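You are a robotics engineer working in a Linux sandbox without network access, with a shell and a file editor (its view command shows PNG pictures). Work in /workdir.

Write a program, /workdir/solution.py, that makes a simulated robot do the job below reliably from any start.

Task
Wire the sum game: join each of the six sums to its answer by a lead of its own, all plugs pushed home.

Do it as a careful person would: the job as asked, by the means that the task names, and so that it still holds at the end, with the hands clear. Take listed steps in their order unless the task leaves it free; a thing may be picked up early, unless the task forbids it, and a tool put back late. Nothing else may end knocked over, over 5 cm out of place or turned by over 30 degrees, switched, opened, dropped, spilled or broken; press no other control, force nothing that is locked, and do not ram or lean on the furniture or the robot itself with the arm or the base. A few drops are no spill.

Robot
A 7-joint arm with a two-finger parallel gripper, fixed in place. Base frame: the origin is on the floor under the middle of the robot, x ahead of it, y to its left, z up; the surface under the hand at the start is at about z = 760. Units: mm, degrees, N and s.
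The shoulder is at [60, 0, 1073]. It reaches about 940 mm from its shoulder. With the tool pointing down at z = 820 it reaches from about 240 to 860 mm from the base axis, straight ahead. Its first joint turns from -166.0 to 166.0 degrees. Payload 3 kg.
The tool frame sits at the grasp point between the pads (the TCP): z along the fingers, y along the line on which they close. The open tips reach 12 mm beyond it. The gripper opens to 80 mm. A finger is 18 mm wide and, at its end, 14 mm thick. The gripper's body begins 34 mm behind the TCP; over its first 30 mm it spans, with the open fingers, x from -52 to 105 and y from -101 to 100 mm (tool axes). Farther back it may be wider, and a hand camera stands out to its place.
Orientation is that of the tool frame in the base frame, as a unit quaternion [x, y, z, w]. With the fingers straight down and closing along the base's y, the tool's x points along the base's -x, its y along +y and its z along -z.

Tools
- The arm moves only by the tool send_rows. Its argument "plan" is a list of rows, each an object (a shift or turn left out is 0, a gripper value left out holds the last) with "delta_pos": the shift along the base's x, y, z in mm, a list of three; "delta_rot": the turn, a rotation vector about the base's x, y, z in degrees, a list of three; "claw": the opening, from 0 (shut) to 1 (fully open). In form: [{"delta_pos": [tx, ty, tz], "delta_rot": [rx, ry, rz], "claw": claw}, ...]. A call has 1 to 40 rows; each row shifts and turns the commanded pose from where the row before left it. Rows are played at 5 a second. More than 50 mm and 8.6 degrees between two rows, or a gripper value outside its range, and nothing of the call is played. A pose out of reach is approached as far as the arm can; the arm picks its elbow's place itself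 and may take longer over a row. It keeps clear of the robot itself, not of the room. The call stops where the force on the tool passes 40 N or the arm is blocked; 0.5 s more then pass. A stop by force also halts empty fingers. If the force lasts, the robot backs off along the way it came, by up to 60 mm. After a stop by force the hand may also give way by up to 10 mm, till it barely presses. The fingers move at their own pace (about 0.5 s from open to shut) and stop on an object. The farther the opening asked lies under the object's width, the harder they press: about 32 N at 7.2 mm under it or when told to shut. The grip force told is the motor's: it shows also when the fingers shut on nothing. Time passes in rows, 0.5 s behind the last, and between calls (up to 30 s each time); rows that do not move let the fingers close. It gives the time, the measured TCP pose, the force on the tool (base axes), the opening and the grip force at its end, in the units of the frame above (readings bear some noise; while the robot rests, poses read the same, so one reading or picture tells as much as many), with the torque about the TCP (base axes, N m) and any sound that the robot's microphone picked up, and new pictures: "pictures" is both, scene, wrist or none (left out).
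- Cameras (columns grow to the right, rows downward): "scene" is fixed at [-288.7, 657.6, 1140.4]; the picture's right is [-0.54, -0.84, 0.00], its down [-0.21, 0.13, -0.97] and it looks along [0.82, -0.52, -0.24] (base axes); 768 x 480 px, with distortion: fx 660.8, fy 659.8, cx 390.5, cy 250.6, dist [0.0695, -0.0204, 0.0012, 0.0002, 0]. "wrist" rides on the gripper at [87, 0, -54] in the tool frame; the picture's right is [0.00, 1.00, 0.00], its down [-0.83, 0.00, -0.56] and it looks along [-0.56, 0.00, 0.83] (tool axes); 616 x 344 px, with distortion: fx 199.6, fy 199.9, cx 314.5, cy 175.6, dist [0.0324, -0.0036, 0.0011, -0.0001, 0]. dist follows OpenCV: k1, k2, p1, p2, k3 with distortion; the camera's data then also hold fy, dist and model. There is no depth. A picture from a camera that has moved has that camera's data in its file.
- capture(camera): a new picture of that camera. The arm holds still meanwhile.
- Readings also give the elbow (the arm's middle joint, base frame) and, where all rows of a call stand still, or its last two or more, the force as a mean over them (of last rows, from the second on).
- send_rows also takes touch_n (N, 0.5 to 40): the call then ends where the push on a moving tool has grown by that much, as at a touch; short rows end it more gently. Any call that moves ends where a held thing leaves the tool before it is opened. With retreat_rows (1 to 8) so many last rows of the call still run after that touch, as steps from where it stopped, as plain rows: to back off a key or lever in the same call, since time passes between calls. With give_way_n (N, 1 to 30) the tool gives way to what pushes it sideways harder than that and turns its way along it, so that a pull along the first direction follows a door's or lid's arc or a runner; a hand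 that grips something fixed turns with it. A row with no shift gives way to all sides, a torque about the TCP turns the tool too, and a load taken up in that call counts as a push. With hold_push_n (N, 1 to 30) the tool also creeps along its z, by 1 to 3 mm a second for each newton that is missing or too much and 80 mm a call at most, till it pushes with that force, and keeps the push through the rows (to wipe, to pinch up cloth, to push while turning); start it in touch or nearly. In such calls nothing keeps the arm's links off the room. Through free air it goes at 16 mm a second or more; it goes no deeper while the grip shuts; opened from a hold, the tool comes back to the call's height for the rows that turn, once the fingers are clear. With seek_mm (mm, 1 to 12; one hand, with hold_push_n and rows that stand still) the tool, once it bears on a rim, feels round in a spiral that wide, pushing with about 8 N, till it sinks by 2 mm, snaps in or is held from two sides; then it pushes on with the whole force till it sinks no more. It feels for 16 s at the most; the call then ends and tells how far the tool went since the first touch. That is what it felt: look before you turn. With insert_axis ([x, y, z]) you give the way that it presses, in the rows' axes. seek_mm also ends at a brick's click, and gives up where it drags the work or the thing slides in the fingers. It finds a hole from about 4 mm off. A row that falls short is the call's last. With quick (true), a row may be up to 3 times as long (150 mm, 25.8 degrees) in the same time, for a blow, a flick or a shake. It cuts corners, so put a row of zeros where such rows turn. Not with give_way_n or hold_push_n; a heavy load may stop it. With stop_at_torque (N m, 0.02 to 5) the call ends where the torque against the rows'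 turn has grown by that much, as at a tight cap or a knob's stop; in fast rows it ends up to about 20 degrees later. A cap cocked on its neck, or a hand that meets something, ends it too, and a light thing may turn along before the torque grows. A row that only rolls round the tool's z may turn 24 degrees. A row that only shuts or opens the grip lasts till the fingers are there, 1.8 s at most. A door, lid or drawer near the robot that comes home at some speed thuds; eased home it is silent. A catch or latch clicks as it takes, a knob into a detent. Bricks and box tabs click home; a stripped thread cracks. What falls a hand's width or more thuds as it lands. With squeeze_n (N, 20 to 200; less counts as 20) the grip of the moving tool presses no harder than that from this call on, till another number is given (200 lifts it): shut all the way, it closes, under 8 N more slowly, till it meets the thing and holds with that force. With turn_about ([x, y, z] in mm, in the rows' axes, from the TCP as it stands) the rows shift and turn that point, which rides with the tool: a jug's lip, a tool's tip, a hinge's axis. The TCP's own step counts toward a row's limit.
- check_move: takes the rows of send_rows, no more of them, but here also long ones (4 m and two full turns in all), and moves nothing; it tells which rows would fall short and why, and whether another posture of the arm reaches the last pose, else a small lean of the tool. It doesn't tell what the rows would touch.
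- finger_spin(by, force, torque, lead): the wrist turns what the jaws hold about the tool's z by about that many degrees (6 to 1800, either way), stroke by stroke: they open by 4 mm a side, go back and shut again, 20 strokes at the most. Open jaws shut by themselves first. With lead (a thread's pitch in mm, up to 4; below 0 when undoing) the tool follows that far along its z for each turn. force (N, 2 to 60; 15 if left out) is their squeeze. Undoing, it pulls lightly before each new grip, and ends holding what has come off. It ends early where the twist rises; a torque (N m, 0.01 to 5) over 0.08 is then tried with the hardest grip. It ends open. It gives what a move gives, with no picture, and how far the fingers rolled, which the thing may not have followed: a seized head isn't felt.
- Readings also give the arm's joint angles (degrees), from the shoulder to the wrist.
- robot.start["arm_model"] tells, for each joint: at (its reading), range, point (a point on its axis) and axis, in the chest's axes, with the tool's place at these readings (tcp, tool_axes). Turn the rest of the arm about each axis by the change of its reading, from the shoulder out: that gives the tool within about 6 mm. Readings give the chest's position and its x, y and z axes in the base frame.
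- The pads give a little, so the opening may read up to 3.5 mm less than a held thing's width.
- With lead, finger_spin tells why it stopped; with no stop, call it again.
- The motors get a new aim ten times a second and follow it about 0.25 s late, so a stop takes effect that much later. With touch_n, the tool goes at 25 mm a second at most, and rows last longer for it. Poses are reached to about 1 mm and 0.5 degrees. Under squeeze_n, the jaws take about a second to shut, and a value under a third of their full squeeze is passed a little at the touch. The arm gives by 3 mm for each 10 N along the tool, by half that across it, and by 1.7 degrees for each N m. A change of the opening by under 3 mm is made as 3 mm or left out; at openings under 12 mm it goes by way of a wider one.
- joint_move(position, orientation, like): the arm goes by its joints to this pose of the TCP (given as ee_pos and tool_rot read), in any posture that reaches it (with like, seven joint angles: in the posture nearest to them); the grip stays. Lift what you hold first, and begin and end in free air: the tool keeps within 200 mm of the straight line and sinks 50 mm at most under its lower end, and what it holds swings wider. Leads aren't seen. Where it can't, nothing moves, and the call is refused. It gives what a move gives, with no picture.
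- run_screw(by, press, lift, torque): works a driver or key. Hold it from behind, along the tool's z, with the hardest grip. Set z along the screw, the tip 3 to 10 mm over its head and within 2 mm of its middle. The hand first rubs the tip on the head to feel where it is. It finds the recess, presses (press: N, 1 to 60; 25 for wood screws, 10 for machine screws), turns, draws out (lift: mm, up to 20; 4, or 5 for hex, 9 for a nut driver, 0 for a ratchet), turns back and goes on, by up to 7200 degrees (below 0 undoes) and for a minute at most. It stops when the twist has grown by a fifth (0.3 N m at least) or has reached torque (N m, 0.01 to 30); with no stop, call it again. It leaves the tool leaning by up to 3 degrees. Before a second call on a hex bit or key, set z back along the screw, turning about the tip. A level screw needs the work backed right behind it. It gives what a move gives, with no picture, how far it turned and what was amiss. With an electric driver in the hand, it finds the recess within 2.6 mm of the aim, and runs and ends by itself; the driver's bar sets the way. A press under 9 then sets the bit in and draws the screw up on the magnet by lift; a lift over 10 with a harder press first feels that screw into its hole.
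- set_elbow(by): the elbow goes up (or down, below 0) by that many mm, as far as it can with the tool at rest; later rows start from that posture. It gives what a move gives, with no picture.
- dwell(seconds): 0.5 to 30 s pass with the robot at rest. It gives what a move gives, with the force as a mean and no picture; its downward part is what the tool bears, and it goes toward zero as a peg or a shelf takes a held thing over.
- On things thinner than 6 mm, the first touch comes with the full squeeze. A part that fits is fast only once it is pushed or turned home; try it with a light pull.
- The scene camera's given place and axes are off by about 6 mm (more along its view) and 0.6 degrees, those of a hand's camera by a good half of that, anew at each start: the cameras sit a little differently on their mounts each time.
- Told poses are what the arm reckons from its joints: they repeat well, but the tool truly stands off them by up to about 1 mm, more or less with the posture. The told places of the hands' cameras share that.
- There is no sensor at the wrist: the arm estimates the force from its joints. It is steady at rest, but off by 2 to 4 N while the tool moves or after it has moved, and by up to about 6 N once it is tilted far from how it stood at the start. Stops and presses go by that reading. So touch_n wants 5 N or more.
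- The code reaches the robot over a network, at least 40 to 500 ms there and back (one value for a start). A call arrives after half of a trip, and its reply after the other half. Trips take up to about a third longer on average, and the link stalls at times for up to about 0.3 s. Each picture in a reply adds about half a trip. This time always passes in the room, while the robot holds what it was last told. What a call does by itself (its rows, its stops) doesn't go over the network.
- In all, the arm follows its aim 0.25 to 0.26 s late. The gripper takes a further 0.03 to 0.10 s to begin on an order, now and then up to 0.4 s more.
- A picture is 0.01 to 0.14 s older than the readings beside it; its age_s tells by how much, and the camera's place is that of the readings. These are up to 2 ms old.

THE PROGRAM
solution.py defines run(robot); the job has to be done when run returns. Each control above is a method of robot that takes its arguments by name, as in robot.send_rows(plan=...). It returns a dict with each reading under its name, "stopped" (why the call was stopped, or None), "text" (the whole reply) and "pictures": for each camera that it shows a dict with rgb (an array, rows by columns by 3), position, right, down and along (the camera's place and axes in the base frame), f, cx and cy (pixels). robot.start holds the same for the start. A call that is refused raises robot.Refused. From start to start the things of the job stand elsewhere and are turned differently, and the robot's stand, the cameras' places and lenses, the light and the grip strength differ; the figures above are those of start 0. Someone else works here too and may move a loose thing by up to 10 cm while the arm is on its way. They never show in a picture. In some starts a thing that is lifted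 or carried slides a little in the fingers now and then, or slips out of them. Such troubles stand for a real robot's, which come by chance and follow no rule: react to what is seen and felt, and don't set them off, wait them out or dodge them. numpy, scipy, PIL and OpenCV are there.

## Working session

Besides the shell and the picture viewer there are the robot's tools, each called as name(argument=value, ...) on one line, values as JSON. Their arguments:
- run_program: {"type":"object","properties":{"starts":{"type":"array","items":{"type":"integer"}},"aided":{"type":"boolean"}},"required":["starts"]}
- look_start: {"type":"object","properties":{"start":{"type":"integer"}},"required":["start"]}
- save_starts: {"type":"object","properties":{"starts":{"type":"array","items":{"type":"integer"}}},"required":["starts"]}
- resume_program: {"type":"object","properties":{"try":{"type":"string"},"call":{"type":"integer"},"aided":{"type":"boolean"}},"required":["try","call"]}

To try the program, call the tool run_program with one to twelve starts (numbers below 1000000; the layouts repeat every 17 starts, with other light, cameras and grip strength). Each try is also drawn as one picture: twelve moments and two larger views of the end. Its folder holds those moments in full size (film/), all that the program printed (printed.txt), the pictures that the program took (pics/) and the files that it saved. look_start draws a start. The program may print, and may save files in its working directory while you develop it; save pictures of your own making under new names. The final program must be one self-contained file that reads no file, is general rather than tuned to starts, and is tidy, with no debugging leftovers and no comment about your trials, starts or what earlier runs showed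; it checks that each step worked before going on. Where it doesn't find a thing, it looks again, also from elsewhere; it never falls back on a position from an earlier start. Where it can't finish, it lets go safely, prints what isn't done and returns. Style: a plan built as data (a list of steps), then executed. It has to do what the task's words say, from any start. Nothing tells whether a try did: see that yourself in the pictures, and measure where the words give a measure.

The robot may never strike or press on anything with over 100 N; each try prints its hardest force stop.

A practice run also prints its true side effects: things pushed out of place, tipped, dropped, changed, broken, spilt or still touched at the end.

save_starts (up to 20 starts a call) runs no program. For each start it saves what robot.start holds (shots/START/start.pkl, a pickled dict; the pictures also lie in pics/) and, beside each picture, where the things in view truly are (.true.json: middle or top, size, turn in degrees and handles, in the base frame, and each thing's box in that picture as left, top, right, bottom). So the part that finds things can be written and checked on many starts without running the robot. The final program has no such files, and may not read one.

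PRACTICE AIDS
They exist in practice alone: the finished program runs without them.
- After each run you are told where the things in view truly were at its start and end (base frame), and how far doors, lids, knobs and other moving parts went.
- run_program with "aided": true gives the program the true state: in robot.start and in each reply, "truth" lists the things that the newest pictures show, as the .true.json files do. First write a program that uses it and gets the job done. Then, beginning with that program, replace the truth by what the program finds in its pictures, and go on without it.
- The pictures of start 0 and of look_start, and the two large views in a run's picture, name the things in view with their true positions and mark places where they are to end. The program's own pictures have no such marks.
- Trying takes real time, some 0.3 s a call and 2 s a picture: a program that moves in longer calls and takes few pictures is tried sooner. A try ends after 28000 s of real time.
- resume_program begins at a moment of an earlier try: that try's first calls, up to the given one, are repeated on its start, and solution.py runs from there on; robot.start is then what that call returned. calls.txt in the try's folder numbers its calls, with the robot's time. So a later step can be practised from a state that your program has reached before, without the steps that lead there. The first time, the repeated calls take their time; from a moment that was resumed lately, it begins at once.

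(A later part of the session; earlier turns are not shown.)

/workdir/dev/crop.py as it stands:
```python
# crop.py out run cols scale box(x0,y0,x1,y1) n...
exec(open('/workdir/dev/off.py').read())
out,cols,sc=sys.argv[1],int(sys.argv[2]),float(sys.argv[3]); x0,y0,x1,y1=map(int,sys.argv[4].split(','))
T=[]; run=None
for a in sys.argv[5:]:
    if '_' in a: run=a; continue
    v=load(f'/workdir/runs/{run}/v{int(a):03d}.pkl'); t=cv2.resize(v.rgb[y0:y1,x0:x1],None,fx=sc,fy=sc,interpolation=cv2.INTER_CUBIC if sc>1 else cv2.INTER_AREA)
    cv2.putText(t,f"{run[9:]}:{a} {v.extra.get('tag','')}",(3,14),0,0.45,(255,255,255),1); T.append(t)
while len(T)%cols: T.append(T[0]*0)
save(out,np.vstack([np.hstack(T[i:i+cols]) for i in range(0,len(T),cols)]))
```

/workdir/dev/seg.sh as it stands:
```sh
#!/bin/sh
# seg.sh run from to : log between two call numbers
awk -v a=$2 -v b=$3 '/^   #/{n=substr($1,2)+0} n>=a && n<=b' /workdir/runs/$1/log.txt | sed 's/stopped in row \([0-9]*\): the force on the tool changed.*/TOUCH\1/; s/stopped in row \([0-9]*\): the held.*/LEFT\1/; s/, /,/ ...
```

View /workdir/v/a.png

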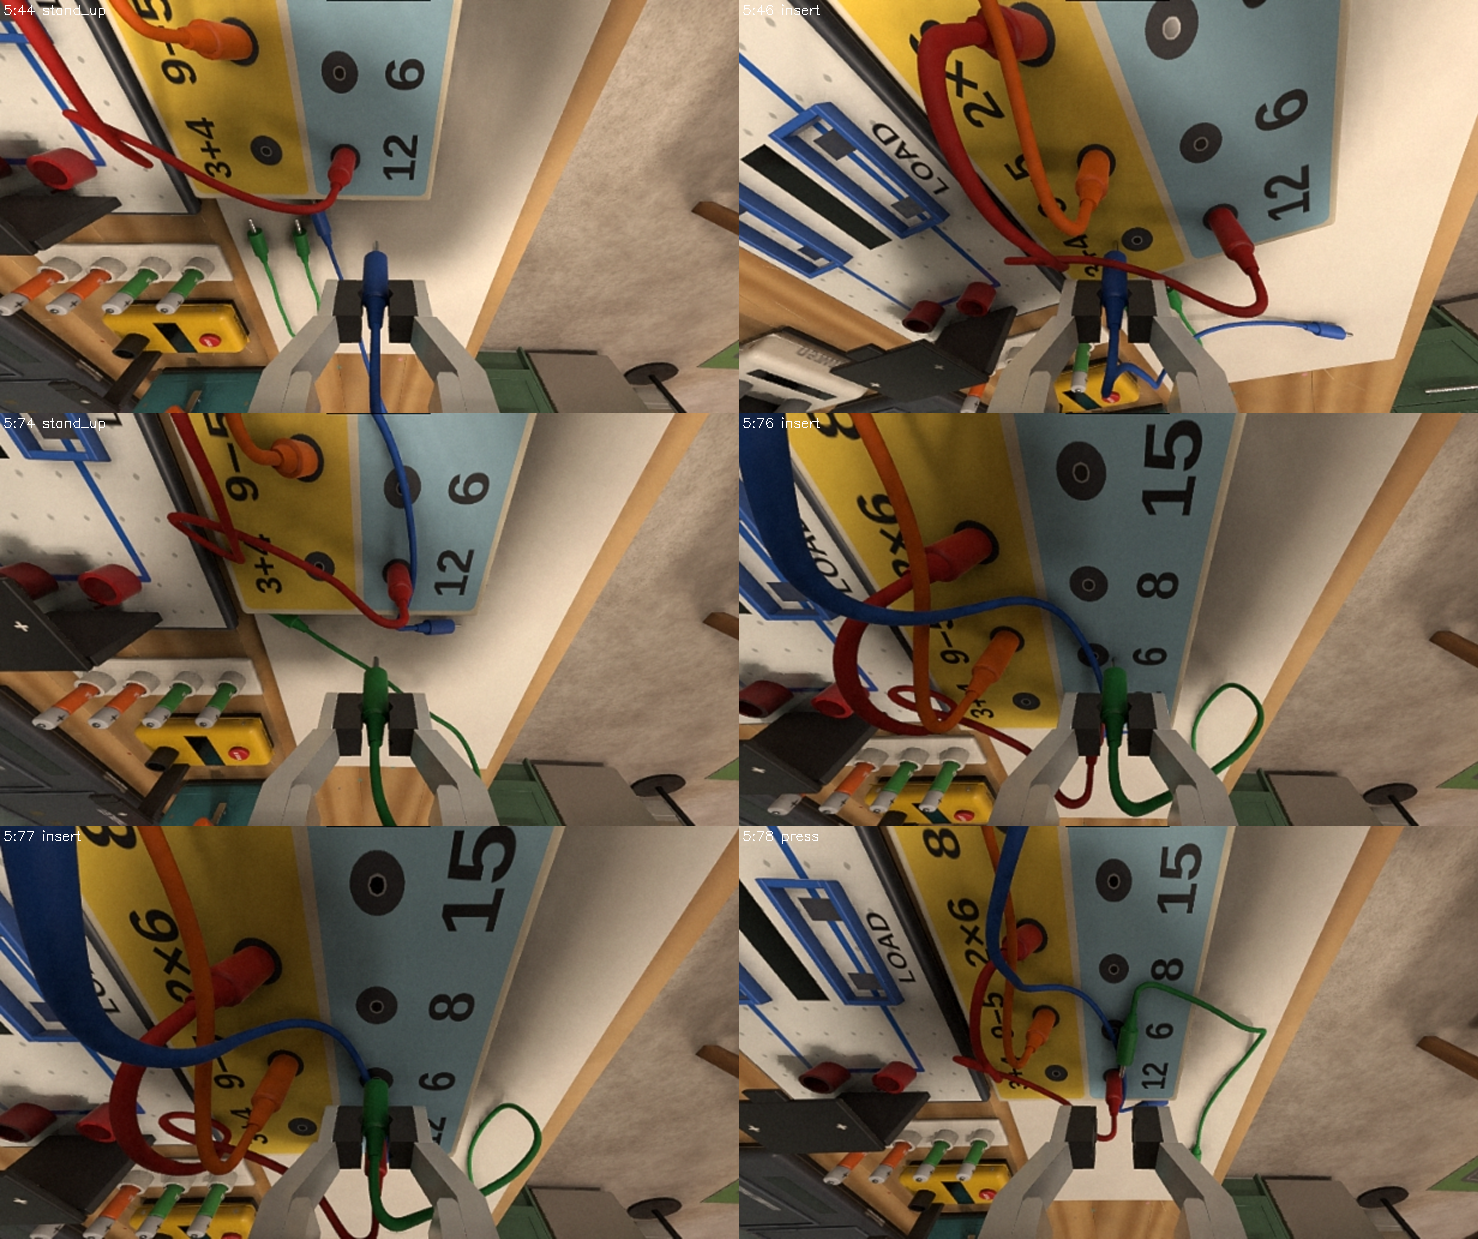

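```bash
cd /workdir && for a in "016_start0 680 700" "016_start1 608 626" "016_start5 638 656" "016_start7 698 716" "016_start13 356 376" "016_start13 492 510"; do echo "-- $a"; dev/seg.sh $a 100 | awk '/PUSH 12/{p=1} p' | grep -v 'pick' | sed 's/ n[0-9]* / /' ; done
```

```text
-- 016_start0 680 700
 > PUSH 12.0 -4.6
 #686 pic v108 purple plug [-3.9 0.6 20.2] tilt 1
 > fit_standing Plug([ 21.5 -74. ] z0.5 h180 s0.82)
 > seat True
 #687 dz0.0 p[584.2,145.9,836.6] F[-0.5,-0.9,2.2] w14.5 
== press [Lead1[0.3 0.6],4] #687
 #688 dz13.6 p[583.7,146.5,850.1] F[-0.1,-0.1,-1.5] w14.5 
 #689 dz0.0 p[583.3,146.2,850.8] F[1.1,-0.8,-1.6] w8.9 sq20 
 #690 dz-3.5 p[583.2,145.2,847.1] F[0.0,-0.1,0.2] w8.9 
 #691 dz-3.5 p[583.3,145.4,843.8] F[0.0,-0.6,1.9] w8.9 
 #692 dz-3.5 p[584.0,146.0,843.3] F[0.3,0.0,8.5] w9.2 
 #693 dz-3.5 p[584.1,145.8,842.2] F[1.1,-1.9,13.8] w9.2 
 #694 dz-3.5 p[583.1,145.0,833.8] F[4.6,0.6,0.3] w12.9 
 #695 dz0.9 p[583.6,145.1,833.7] F[-1.1,-1.2,3.5] w11.2 
 > PUSH 32.0 -8.0
 #696 dz0.0 p[584.2,145.8,833.7] F[0.1,0.6,0.9] w15.2 
 #697 dz57.0 p[584.1,145.3,889.9] F[-0.7,-0.5,-0.3] w15.2 
 #699 pic v109
 > fit_standing Plug([ 21.1 -73.7] z-0.1 h180 s0.69)
 > TRUE purple plug [ 0.4 -0.5 11.2] 1
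!! the second plug for 18/2=9: the plug is not home
 #700 dz40.0 p[583.6,145.3,930.2] F[-1.9,-1.0,-2.4] w15.2 
-- 016_start1 608 626
 > PUSH 12.0 -1.1
 #612 pic v086 green plug [-3.6 0.7 22.8] tilt 1
 > fit_standing Plug([ 22.1 -122.3] z2.7 h180 s0.93)
 > seat True
 #613 dz0.0 p[682.7,-31.6,841.8] F[0.4,-0.6,0.5] w14.6 
== press [Lead3[-0.7 -0.5],5] #613
 #614 dz10.1 p[683.0,-32.7,851.8] F[0.3,-0.5,-0.2] w14.6 
 #615 dz0.0 p[682.0,-32.1,851.6] F[0.5,-1.0,-0.2] w9.0 sq20 
 #616 dz-3.5 p[682.2,-32.2,847.7] F[0.2,-1.3,0.4] w9.0 
 #617 dz-3.5 p[682.5,-32.1,846.8] F[-0.2,-1.3,4.6] w9.0 
 #618 dz-3.5 p[681.7,-32.4,841.1] F[-0.6,-1.4,1.9] w11.2 
 #619 dz-3.5 p[682.5,-32.5,840.8] F[-1.5,-0.6,7.8] w10.9 
 #620 dz-3.5 p[682.5,-32.5,838.1] F[-0.2,-0.8,9.3] w10.9 
 #621 dz3.7 p[682.6,-32.5,838.1] F[-1.1,-0.7,3.3] w10.9 
 > PUSH 32.0 -4.8
 #622 dz0.0 p[682.6,-32.5,837.1] F[-0.6,-0.7,0.4] w14.8 
 #623 dz53.8 p[682.4,-31.9,892.1] F[-0.1,1.5,-0.4] w14.8 
 #625 pic v087
 > fit_standing Plug([ 21.8 -122.5] z-1.3 h180 s0.80)
 > TRUE green plug [-0.4 0.7 10.1] 0
!! the second plug for 14-8=6: the plug is not home
 #626 dz40.0 p[682.2,-31.7,931.9] F[0.5,-0.4,-0.5] w14.8 
-- 016_start5 638 656
 > PUSH 12.0 -2.6
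 #641 pic v085 green plug [-3.1 -0.3 22. ] tilt 2
 > fit_standing Plug([ 21.2 -122.2] z-0.7 h180 s0.87)
 > seat True
 #642 dz0.0 p[636.9,124.0,839.0] F[-0.3,-0.3,-0.4] w14.5 
== press [Lead3[-0.7 -0.5],5] #642
 #643 dz11.6 p[636.8,124.4,850.3] F[-0.4,0.5,-2.2] w14.5 
 #644 dz0.0 p[636.9,124.3,850.3] F[-0.4,0.5,-2.1] w9.2 sq20 
 #645 dz-3.5 p[636.4,123.6,846.5] F[0.5,0.5,-0.1] w9.2 
 #646 dz-3.5 p[636.8,124.1,843.9] F[0.7,0.6,2.1] w9.2 
 #647 dz-3.5 p[636.2,123.5,838.7] F[1.9,0.6,0.8] w12.2 
 #648 dz-3.5 p[637.1,124.3,838.7] F[-0.8,-0.1,6.1] w10.8 
 #649 dz-3.5 p[637.3,124.2,838.2] F[-1.6,0.5,11.2] w10.8 
 #650 dz-3.5 p[637.0,124.3,836.5] F[-0.1,0.2,14.5] w10.8 
 #651 dz7.1 p[637.0,124.3,836.3] F[0.8,0.5,1.2] w10.8 
 > PUSH 32.0 -5.1
 #652 dz0.0 p[637.0,124.3,836.3] F[0.6,0.3,0.7] w14.7 
 #653 dz54.1 p[637.0,123.7,890.1] F[1.4,0.0,-0.9] w14.7 
 #655 pic v086
 > fit_standing Plug([ 21.6 -120.7] z-4.3 h180 s0.73)
 > TRUE green plug [ 0.4 -0.3 11.4] 0
!! the second plug for 14-8=6: the plug is not home
 #656 dz40.0 p[636.8,123.6,929.6] F[-0.5,1.1,-1.2] w14.7 
-- 016_start7 698 716
 > PUSH 12.0 -0.7
 #703 pic v100 green plug [-3.5 -0.1 20.1] tilt 1
 > fit_standing Plug([ 21.5 -122.3] z3.8 h135 s0.92)
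 > seat True
 #704 dz0.0 p[399.2,434.0,841.2] F[-2.6,-2.4,-0.1] w15.5 
== press [Lead4[-0.7 -0.5],5] #704
 #705 dz9.7 p[398.6,433.8,850.0] F[-1.9,-1.6,-2.6] w15.5 
 #706 dz0.0 p[398.7,433.9,850.1] F[-2.0,-1.5,-2.7] w9.0 sq20 
 #707 dz-3.5 p[399.0,434.3,847.8] F[-1.5,-1.4,1.9] w9.0 
 #708 dz-3.5 p[399.0,434.3,847.7] F[-0.7,-0.8,7.5] w9.0 
 #709 dz-3.5 p[399.3,434.4,846.0] F[-0.3,0.5,13.8] w11.8 
 #710 dz-3.5 p[398.3,432.6,836.5] F[1.7,1.1,1.9] w11.0 
 #711 dz0.1 p[398.3,433.1,836.5] F[-0.4,-2.3,4.1] w10.9 
 > PUSH 32.0 -5.3
 #712 dz0.0 p[398.3,433.0,836.5] F[-0.4,-0.5,0.3] w14.7 
 #713 dz54.3 p[398.9,433.6,890.2] F[-1.2,0.1,-1.4] w14.7 
 #715 pic v101
 > fit_standing Plug([ 21.2 -121.7] z-3.2 h135 s0.79)
 > TRUE green plug [ 0.1 -1.2 11.2] 1
!! the second plug for 14-8=6: the plug is not home
 #716 dz40.0 p[398.6,433.9,930.7] F[-0.4,-0.2,-1.6] w14.7 
-- 016_start13 356 376
 > PUSH 12.0 -0.6
 #362 pic v048 blue plug [-3.3 -0.3 20.8] tilt 0
 > fit_standing Plug([ 22.4 122.6] z3.3 h135 s0.78)
 > seat True
 #363 dz0.0 p[330.0,639.8,841.9] F[0.1,-2.2,-0.3] w14.6 
== press [Lead5[-0.4 0.6],0] #363
 #364 dz9.6 p[330.1,639.9,851.3] F[-0.5,-1.0,-2.1] w14.6 
 #365 dz0.0 p[330.2,640.0,851.3] F[-0.4,-1.1,-2.0] w9.0 sq20 
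 #366 dz-3.5 p[329.5,639.1,848.1] F[-0.4,-0.1,0.0] w9.0 
 #367 dz-3.5 p[329.9,639.7,847.4] F[-1.3,-1.1,3.5] w9.0 
 #368 dz-3.5 p[329.7,640.2,847.1] F[-0.2,0.0,9.9] w9.3 
 #369 dz-3.5 p[330.1,640.2,846.5] F[-0.2,-0.5,15.2] w8.1 
 #370 dz-3.5 p[329.7,637.7,834.4] F[0.4,-0.1,0.2] w11.2 LEFT2
 #371 dz0.0 p[329.7,638.7,834.6] F[0.6,-3.9,-0.7] w11.2 
 > PUSH 32.0 -8.0
 #372 dz0.0 p[329.7,638.7,834.8] F[0.4,0.2,-0.5] w15.2 
 #373 dz57.0 p[329.7,639.6,891.3] F[-1.8,0.3,-2.5] w15.2 
 #375 pic v049
 > fit_standing Plug([ 21.8 122.6] z-0.3 h135 s0.64)
 > TRUE blue plug [-0.7 -0.1 10.6] 1
!! the first plug for 3+4=7: the plug is not home
 #376 dz40.0 p[329.3,639.8,931.2] F[0.9,-1.6,-2.1] w15.2 
-- 016_start13 492 510
 > PUSH 12.0 4.0
 #494 pic v064 green plug [-2. 0.7 23.4] tilt 6
 > fit_standing Plug([-21.1 84.2] z4.5 h135 s0.93)
 > seat True
 #495 dz0.0 p[327.4,582.3,846.1] F[-1.5,-0.8,-0.1] w14.6 
== press [Lead4[-0.7 -0.5],7] #495
 #496 dz5.0 p[327.6,582.1,851.4] F[-0.1,0.1,-1.4] w14.6 
 #497 dz0.0 p[327.6,582.1,851.4] F[-0.1,0.5,-1.1] w9.0 sq20 
 #498 dz-3.5 p[326.7,581.6,847.4] F[-0.2,2.4,0.1] w10.5 
 #499 dz-3.5 p[327.0,582.8,847.1] F[-1.2,-0.3,1.7] w10.5 
 #500 dz-3.5 p[327.0,582.9,845.7] F[-1.3,-1.6,5.1] w10.5 
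 #501 dz-3.5 p[326.8,582.9,844.7] F[-1.6,0.3,9.4] w10.5 
 #502 dz-3.5 p[326.3,582.4,839.5] F[-1.5,0.8,8.3] w10.8 
 #503 dz-3.5 p[326.6,582.7,839.2] F[-2.2,-1.5,14.1] w10.8 
 #504 dz-3.5 p[326.6,582.8,836.5] F[0.0,-1.6,15.0] w10.8 
 #505 dz9.6 p[326.7,583.0,836.5] F[-2.4,0.1,-1.1] w10.8 
 > PUSH 32.0 -5.9
 #506 dz0.0 p[328.0,582.4,835.3] F[0.4,-0.4,-1.0] w14.9 
 #507 dz54.9 p[327.6,582.5,890.3] F[-1.0,-0.3,0.2] w14.9 
 #509 pic v065
 > fit_standing Plug([-21.8 83.8] z0.1 h135 s0.85)
 > TRUE green plug [ 0.1 0.1 10.6] 0
!! the first plug for 14-8=6: the plug is not home
 #510 dz40.0 p[327.4,582.2,930.3] F[0.0,0.9,-1.2] w14.9 
```

```bash
cd /workdir && for r in runs/016_start*; do echo $r; awk '/== press/{p=1} /== pick/{p=0} p&&/sq20/{match($0,/ w[0-9.]+/); printf "%s", substr($0,RSTART,RLENGTH)} p&&/PUSH/{printf "(%s)", $4}' $r/log.txt; echo;  awk '/== pick/{p=1} /== stand/{p=0} p{if(match($0,/ w2[0-9.]+/)) {w=substr($0,RSTART,RLENGTH); if(w!=l) printf "%s", w; l=w}}' $r/log.txt; echo; done; grep -l "claw" runs/00[5-9]*/solution.py runs/010*/solution.py | head; grep -n "grip(" runs/010_start0/solution.py runs/012_start0/solution.py runs/013_start0/solution.py | head -40
```

```text
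runs/016_start0
 w7.3(0.2) w7.3(0.2) w8.2(0.3) w7.6(0.4) w7.3(0.5) w7.6(0.4) w7.3(0.4) w8.9(-8.0)
 w23.4 w25.7 w23.1 w23.4 w23.8 w24.1 w23.4 w24.4 w23.1 w22.8 w24.1 w25.4 w23.1 w25.7 w23.1
runs/016_start1
 w7.6(-0.2) w9.0(-0.4) w8.1(-0.2) w9.2(-0.5) w7.0(-0.4) w9.0(-4.8) w9.0(-0.5)
 w24.4 w24.9 w24.1 w24.9 w24.6 w24.9 w23.8 w24.1 w25.2 w24.9 w24.1 w24.4 w23.8 w24.4 w24.9 w23.8 w23.0 w24.1 w24.9 w23.5
runs/016_start13
 w8.4(-0.4) w9.3(-0.7) w7.8(-0.7) w9.6(-0.4) w9.0(-8.0) w9.3(-0.6) w9.0(-5.9) w7.1(-0.5) w7.8(-0.5) w9.0(-0.7)
 w24.2 w23.9 w22.9 w23.2 w23.9 w24.2 w25.7 w23.9 w24.5
runs/016_start2
 w7.6(0.6) w7.6(0.4) w9.7(0.2) w7.9(0.5) w9.7(0.3) w7.6(0.4) w7.2(0.3) w7.6(0.4) w7.6(0.3)
 w23.8 w23.0 w22.7 w23.0 w25.6 w23.0 w23.8 w24.5 w23.0 w25.6 w23.0 w23.8 w23.4 w23.8 w24.5 w23.8
runs/016_start5
 w7.6(0.6) w9.2(0.5) w9.7(0.7) w9.4(0.5) w9.2(0.8) w8.7(3.1) w7.8(3.3) w8.7(2.8) w9.2(-5.1) w7.6(0.5) w9.0(0.7) w9.7(0.1) w8.3(0.9)
 w23.9 w25.1 w23.7 w25.1 w24.8 w25.3 w23.9 w24.6 w24.4 w23.7 w23.9 w25.3 w25.1 w23.7 w23.9 w24.2 w25.3 w24.2 w25.1
runs/016_start7
 w7.7(0.2) w9.0(0.2) w9.0(0.2) w9.6(0.6) w9.0(0.2) w9.0(-5.3) w7.8(0.4) w8.6(0.2)
 w23.8 w25.0 w23.8 w23.0 w22.9 w24.6 w24.3 w24.5 w24.2 w24.6 w24.2 w25.0 w25.1 w25.0 w24.3 w25.0 w23.8 w24.3
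runs/005_start0/solution.py
runs/006_start0/solution.py
runs/007_start0/solution.py
runs/008_start0/solution.py
runs/009_start0/solution.py
runs/010_start0/solution.py
runs/010_start0/solution.py:34:    def grip(s,claw,tag='grip',**k): return s.send([dict(claw=claw),{},{}],tag,**k)
runs/010_start0/solution.py:82:    a.go(g,R,step=3,tag='down'); a.grip(0,**kw); return g,R
runs/010_start0/solution.py:92:    a.go(g+UP*100,R,claw=0.3); a.go(g+UP*8,R,step=20); a.go(g-UP*3,R,step=1.5,touch_n=7,tag='down'); a.grip(0,squeeze_n=sq); plugstate(a,col,col+'held')
runs/010_start0/solution.py:108:    a.go(a.p+UP*40,step=20); a.go([450,440,830],step=20); a.go([450,440,809],step=10); a.grip(0.4); a.go(a.p+UP*100)
runs/010_start0/solution.py:111:    a.go(a.p+UP*40,step=20); a.go([450,-10,830],step=20); a.go([450,-10,809],step=10); a.grip(0.4); a.go(a.p+UP*100)
runs/012_start0/solution.py:290:    def grip(self, opening, **options):
runs/012_start0/solution.py:801:    def best_grip(self, plug):
runs/012_start0/solution.py:960:            choices = [(plug, bench.best_grip(plug)) for plug in self.loose_plugs(view, lead, place, 200)]
runs/012_start0/solution.py:995:            grip = bench.best_grip(plug)
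runs/012_start0/solution.py:1008:        arm.grip(0.0, squeeze_n=GENTLE)
runs/012_start0/solution.py:1010:            arm.grip(PICK_OPENING)
runs/012_start0/solution.py:1026:        arm.grip(PICK_OPENING)
runs/012_start0/solution.py:1121:        arm.grip(18.0)
runs/012_start0/solution.py:1140:        arm.grip(8.6, squeeze_n=GENTLE)
runs/012_start0/solution.py:1144:        arm.grip(18.0)
runs/013_start0/solution.py:290:    def grip(self, opening, **options):
runs/013_start0/solution.py:819:    def best_grip(self, plug):
runs/013_start0/solution.py:978:            choices = [(plug, bench.best_grip(plug)) for plug in self.loose_plugs(view, lead, place, 200)]
runs/013_start0/solution.py:1013:            grip = bench.best_grip(plug)
runs/013_start0/solution.py:1026:        arm.grip(0.0, squeeze_n=GENTLE)
runs/013_start0/solution.py:1028:            arm.grip(PICK_OPENING)
runs/013_start0/solution.py:1044:        arm.grip(PICK_OPENING)
runs/013_start0/solution.py:1139:        arm.grip(18.0)
runs/013_start0/solution.py:1158:        arm.grip(8.6, squeeze_n=GENTLE)
runs/013_start0/solution.py:1162:        arm.grip(18.0)
```

```bash
cd /workdir && dev/seg.sh 016_start1 413 501 110 | sed 's/ n[0-9]* / /'; echo; dev/seg.sh 016_start1 686 700 110; echo; dev/seg.sh 016_start7 499 510 110
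```

```text
 #413 dz50.0 p[552.8,366.8,846.3] F[0.5,-0.2,-0.2] w23.5 
== pick [Lead5[-0.4 0.6]] #413
 #414 dz104.4 p[597.1,406.0,951.0] F[0.0,-0.9,0.4] w80.1 
 #416 pic v061
 > loose_plugs [Plug([-119.4 275.1] z-29.5 h139 s0.65),Plug([-105.4 300.4] z-29.5 h94 s0.63)]
 > find [Plug([-119.4 275.1] z-29.5 h139 s0.65),Grip(tilt=45,turn=0)]
 #417 dz-105.6 p[558.8,352.1,844.8] F[0.8,1.0,0.1] w24.1 
 #419 pic v062
 > loose_plugs [Plug([-105.1 302. ] z-29.5 h96 s0.75),Plug([-119.6 275.6] z-29.5 h140 s0.75)]
 #420 dz-51.8 p[558.9,351.7,792.4] F[0.5,0.3,-0.9] w24.1 
 #421 dz-1.6 p[559.0,351.9,791.6] F[0.4,0.2,-1.0] w24.1 
 #422 dz-9.3 p[559.2,352.0,784.5] F[0.7,-1.2,4.5] w24.1 to7 
 #423 dz0.0 p[559.3,352.3,784.4] F[0.0,-1.6,5.6] w10.6 sq20 
 #424 dz50.0 p[558.6,352.2,832.2] F[-0.6,-1.0,-1.4] w10.6 
== stand_up [Lead5[-0.4 0.6],10] #424
 #425 dz83.8 p[618.8,256.1,915.8] F[0.2,-0.1,-0.4] w10.6 
 #427 pic v063 blue plug [ 8.1 -1.3 21.9] tilt 65
 > fit_held Held([16.7 0.9 27.9] a45.0 s0.80)
 > follow_box 0.39
 #428 dz-52.7 p[618.5,282.8,863.8] F[0.3,0.0,0.0] w10.6 
 #429 dz-45.3 p[617.9,277.7,817.1] F[-0.3,-0.4,0.6] w10.6 
 #430 dz30.3 p[618.6,246.5,847.7] F[0.6,0.9,-0.4] w10.9 sq20 
 #431 dz0.0 p[618.9,252.7,847.3] F[0.8,-0.5,0.0] w10.4 sq200 
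 #432 dz40.0 p[618.8,252.2,887.6] F[-0.7,0.7,-1.8] w10.4 
 #434 pic v064 blue plug [-2.6 0.7 25.7] tilt 6
 > fit_held Held([-3.5 1.6 48.3] a0.0 s0.88)
== lay_out [Lead5[-0.4 0.6],10] #434
 #435 dz232.9 p[533.2,395.2,1120.2] F[-0.2,-0.1,-1.1] w10.4 
 #437 dz-203.9 p[584.6,223.7,916.6] F[-0.7,0.1,-0.2] w10.4 
== insert [Lead5[-0.4 0.6],10] #437
 #438 dz-41.6 p[625.4,48.0,875.0] F[-0.6,-1.4,-0.3] w10.4 
 #440 pic v065 blue plug [-2.8 0.3 25.9] tilt 5
 > fit_held Held([-3.5 1.5 47.7] a0.0 s0.85)
 > follow_box 0.72
 #441 dz-0.3 p[626.3,48.2,874.7] F[-0.8,-0.8,0.3] w10.4 
 #442 dz-3.0 p[625.9,48.0,871.7] F[0.0,-0.5,0.6] w10.4 
 #443 dz-1.0 p[626.0,48.1,870.2] F[0.1,-0.4,0.8] w10.4 
 #444 dz-1.0 p[626.1,48.2,869.4] F[0.1,-0.1,0.7] w10.4 
 #445 dz-1.0 p[625.9,48.0,868.3] F[-0.3,0.0,0.6] w10.4 
 #446 dz-1.0 p[625.9,47.9,867.1] F[-0.6,-0.2,0.6] w10.4 
 #447 dz-1.0 p[625.9,47.9,867.1] F[-0.5,-0.2,0.6] w10.4 
 #448 dz-1.0 p[625.9,48.2,865.6] F[-0.4,-0.1,0.4] w10.4 
 #449 dz-1.0 p[626.2,48.1,864.2] F[-0.2,0.3,0.1] w10.4 
 #450 dz-1.0 p[625.9,48.0,863.4] F[-0.3,0.3,0.2] w10.4 
 #451 dz-1.0 p[625.8,48.2,862.4] F[0.2,0.3,0.2] w10.4 
 #452 dz-1.0 p[625.9,48.3,861.4] F[0.4,0.3,0.3] w10.4 
 #453 dz-1.0 p[625.9,48.2,860.6] F[0.3,0.5,0.1] w10.4 
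 #454 dz-1.0 p[625.9,48.2,859.6] F[0.2,0.3,0.1] w10.4 
 #455 dz-1.0 p[625.9,48.1,858.1] F[0.1,0.5,0.0] w10.4 
 #456 dz-1.0 p[625.7,48.1,857.2] F[0.0,0.8,-0.1] w10.4 
 > gauged Held([-3.5 1.5 47.7] a0.0 s0.85)
!! the second plug for 3+4=7: the pin did not meet the box
 #457 dz40.0 p[625.9,47.9,897.1] F[-0.7,0.9,-0.4] w10.4 
== put_down [Lead5[-0.4 0.6],10] #457
 > free_spot Plug([ -36.4 -332.4] z-29.5 h-135 s0.00)
 #458 dz-82.1 p[643.2,-220.9,815.1] F[-0.5,0.2,0.0] w10.4 
 #459 dz-30.0 p[642.8,-220.6,787.7] F[0.2,0.0,2.1] w10.4 to7 TOUCH10
 #460 dz0.0 p[642.7,-220.5,788.0] F[-0.3,0.1,0.7] w24.4 
 #461 dz50.0 p[643.1,-220.9,837.2] F[-0.4,0.9,-2.3] w24.4 
== pick [Lead5[-0.4 0.6]] #461
 #462 dz113.3 p[679.4,-253.6,950.6] F[-0.1,-0.5,0.2] w80.1 
 #464 pic v066
 > loose_plugs [Plug([ -62.7 -284.5] z-29.5 h124 s0.78),Plug([ -43.9 -325.6] z-29.5 h-169 s0.66)]
 > find [Plug([ -43.9 -325.6] z-29.5 h-169 s0.66),Grip(tilt=45,turn=-8)]
 #465 dz-105.4 p[643.0,-228.6,844.8] F[0.1,0.9,-0.5] w24.4 
 #467 pic v067
 > loose_plugs [Plug([ -62.6 -283.3] z-29.5 h123 s0.82),Plug([ -44.2 -325.5] z-29.5 h-169 s0.78)]
 #468 dz-51.8 p[641.2,-228.0,792.5] F[-0.8,-0.1,-0.3] w24.4 
 #469 dz-1.6 p[642.4,-228.3,791.1] F[-0.7,-0.4,0.4] w24.4 
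 #470 dz-8.8 p[642.5,-228.1,787.7] F[0.2,0.6,2.8] w24.4 to7 TOUCH6
 #471 dz-5.4 p[642.8,-228.1,787.4] F[-0.7,1.2,2.4] w24.4 to7 TOUCH4
 #472 dz0.0 p[642.9,-228.6,787.7] F[0.2,-0.3,2.4] w10.9 sq20 
 #473 dz50.0 p[642.4,-228.6,836.6] F[-0.4,0.1,-1.9] w10.9 
== stand_up [Lead5[-0.4 0.6],10] #473
 #474 dz78.9 p[620.5,-70.2,915.7] F[-0.3,-0.3,-1.1] w10.9 
 #476 pic v068 blue plug [ 3.9 -0.4 22.3] tilt 65
 > fit_held Held([11.8 1.5 27.9] a44.7 s0.82)
 > follow_box 0.91
 #477 dz-55.0 p[621.8,-93.3,860.6] F[-0.2,-0.5,0.1] w10.9 
 #478 dz-44.9 p[621.4,-88.2,815.4] F[0.1,-0.8,0.6] w10.9 
 #479 dz28.9 p[621.2,-58.4,843.9] F[-0.8,-0.8,-0.2] w7.0 sq20 
 #480 dz0.0 p[620.8,-65.0,844.1] F[-0.9,0.2,-0.4] w7.0 sq200 
 #481 dz40.0 p[620.6,-64.8,883.7] F[-0.2,0.8,-2.0] w7.0 
 #483 pic v069 blue plug [-5.3 0.4 27.6] tilt 5
 > fit_held Held([-3.5 2.6 41.9] a0.0 s0.83)
!! the second plug for 3+4=7: the plug is no longer held by its body
 #484 dz40.0 p[620.7,-65.3,924.3] F[0.1,0.5,-0.8] w7.0 
== put_down [Lead5[-0.4 0.6],10] #484
 > free_spot Plug([-116.9 -302.6] z-29.5 h-155 s0.00)
 #485 dz-108.9 p[568.8,-197.3,816.4] F[0.3,0.2,-1.5] w7.0 
 #486 dz-30.0 p[569.6,-196.9,788.5] F[-0.5,-0.5,1.2] w6.2 to7 TOUCH10
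 #487 dz0.0 p[568.2,-197.0,788.6] F[-0.4,-0.5,-0.2] w24.4 
 #488 dz50.0 p[567.9,-196.8,838.8] F[-1.1,0.6,-1.4] w24.4 
== pick [Lead5[-0.4 0.6]] #488
 #489 dz112.1 p[599.7,-224.8,950.7] F[-1.2,1.0,-1.6] w80.1 
 #491 pic v070
 > loose_plugs [Plug([-142.8 -272.2] z-29.5 h140 s0.72),Plug([-122. -305.5] z-29.5 h-161 s0.69)]
 > find [Plug([-122. -305.5] z-29.5 h-161 s0.69),Grip(tilt=35,turn=-24)]
 #492 dz-105.3 p[563.1,-207.5,845.3] F[0.0,-0.6,-0.5] w23.8 
 #494 pic v071
 > loose_plugs [Plug([-143. -272.] z-29.5 h142 s0.81),Plug([-121.8 -305.6] z-29.5 h-161 s0.78)]
 #495 dz-51.9 p[563.1,-207.0,792.6] F[0.1,0.5,-1.3] w23.8 
 #496 dz-1.6 p[563.7,-206.3,791.7] F[0.1,0.6,-1.1] w23.8 
 #497 dz-9.3 p[564.6,-206.4,787.8] F[-0.3,0.4,1.2] w23.8 to7 TOUCH7
 #498 dz-5.4 p[564.9,-206.5,787.7] F[0.0,0.1,1.9] w23.8 to7 TOUCH4
 #499 dz0.0 p[565.4,-206.9,788.8] F[1.6,-0.4,4.4] w5.3 sq20 
 #500 dz0.0 p[565.2,-206.9,788.8] F[-0.3,-0.5,-0.6] w24.4 
!! the second plug for 3+4=7: the fingers did not close on the plug alone
 #501 dz40.0 p[563.9,-206.8,827.3] F[-0.2,0.4,-1.6] w24.4 
== pick [Lead3[-0.7 -0.5]] #501

 #686 pic v095
 > fit_standing Plug([-22. -84.1] z-0.4 h180 s0.79)
 > TRUE purple plug [-0.6 0. 10.1] 0
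== pick [Lead0[0.3 0.7]] #686
 #687 n16 dz53.2 p[604.7,-226.2,944.0] F[0.3,-0.3,-0.9] w80.1 
 #689 pic v096
 > loose_plugs [Plug([-100. -328.9] z-29.5 h-133 s0.80)]
 > find [Plug([-100. -328.9] z-29.5 h-133 s0.80),Grip(tilt=45,turn=0)]
 #690 n19 dz-99.1 p[578.9,-216.9,845.3] F[-0.8,0.5,-0.7] w23.0 
 #692 pic v097
 > loose_plugs [Plug([-100.1 -328.9] z-29.5 h-134 s0.87)]
 #693 n5 dz-52.0 p[579.4,-216.9,794.5] F[-0.9,0.3,3.1] w23.0 
 #694 n1 dz-2.6 p[579.7,-217.1,793.7] F[-1.1,1.3,4.8] w23.0 
 #695 n8 dz-11.4 p[579.8,-217.1,791.2] F[-0.9,0.9,2.0] w23.0 to7 TOUCH4
 #696 n6 dz-8.9 p[579.2,-217.4,790.6] F[0.3,2.4,2.9] w23.0 to7 TOUCH4
!! the second plug for 18/2=9: something is in the way of the hand
 #697 n4 dz40.0 p[578.3,-217.4,830.0] F[-1.6,-0.2,-2.2] w23.0 
== pick [Lead0[0.3 0.7]] #697
 #698 n19 dz120.4 p[616.1,-250.7,949.6] F[-0.8,0.9,-0.2] w79.8 
 #700 pic v098
 > loose_plugs [Plug([ -98.7 -328.7] z-29.5 h-133 s0.82)]

 #499 pic v082
 > fit_standing Plug([-21.7 84.1] z-0.9 h135 s0.83)
 > TRUE green plug [ 0.1 0.2 11.2] 0
== pick [Lead4[-0.7 -0.5]] #499
 #500 n16 dz53.2 p[28.7,691.2,942.9] F[-2.6,-0.6,-0.2] w80.0 
 #502 pic v083
 > loose_plugs [Plug([-104. 332.8] z-29.5 h136 s0.83)]
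 > find [Plug([-104. 332.8] z-29.5 h136 s0.83),Grip(tilt=45,turn=-8)]
 #503 n20 dz-99.1 p[8.7,665.7,843.8] F[-2.8,-2.2,0.8] w25.0 
 #505 pic v084
 > loose_plugs [Plug([-102.8 333.8] z-29.5 h132 s0.88)]
 #506 n5 dz-51.8 p[8.7,664.8,792.0] F[-2.0,-2.6,0.7] w25.0 
 #507 n1 dz-1.9 p[8.8,664.7,790.0] F[-2.7,-2.4,1.0] w25.0 
 #508 n6 dz-8.8 p[8.9,665.6,789.6] F[-3.7,-1.8,1.9] w25.0 to7 TOUCH4
 #509 n6 dz-8.4 p[8.7,665.5,789.1] F[-4.9,-1.9,2.2] w25.1 to7 TOUCH4
!! the second plug for 14-8=6: something is in the way of the hand
 #510 n4 dz40.0 p[9.4,664.3,828.2] F[-2.5,-1.1,-1.1] w25.0 
== pick [Lead4[-0.7 -0.5]] #510
```

```bash
cd /workdir && python dev/crop.py a 3 0.85 0,0,616,344 016_start1 64 67 71 96 97 98 016_start7 83 84 85
```

```text
(no output)
```

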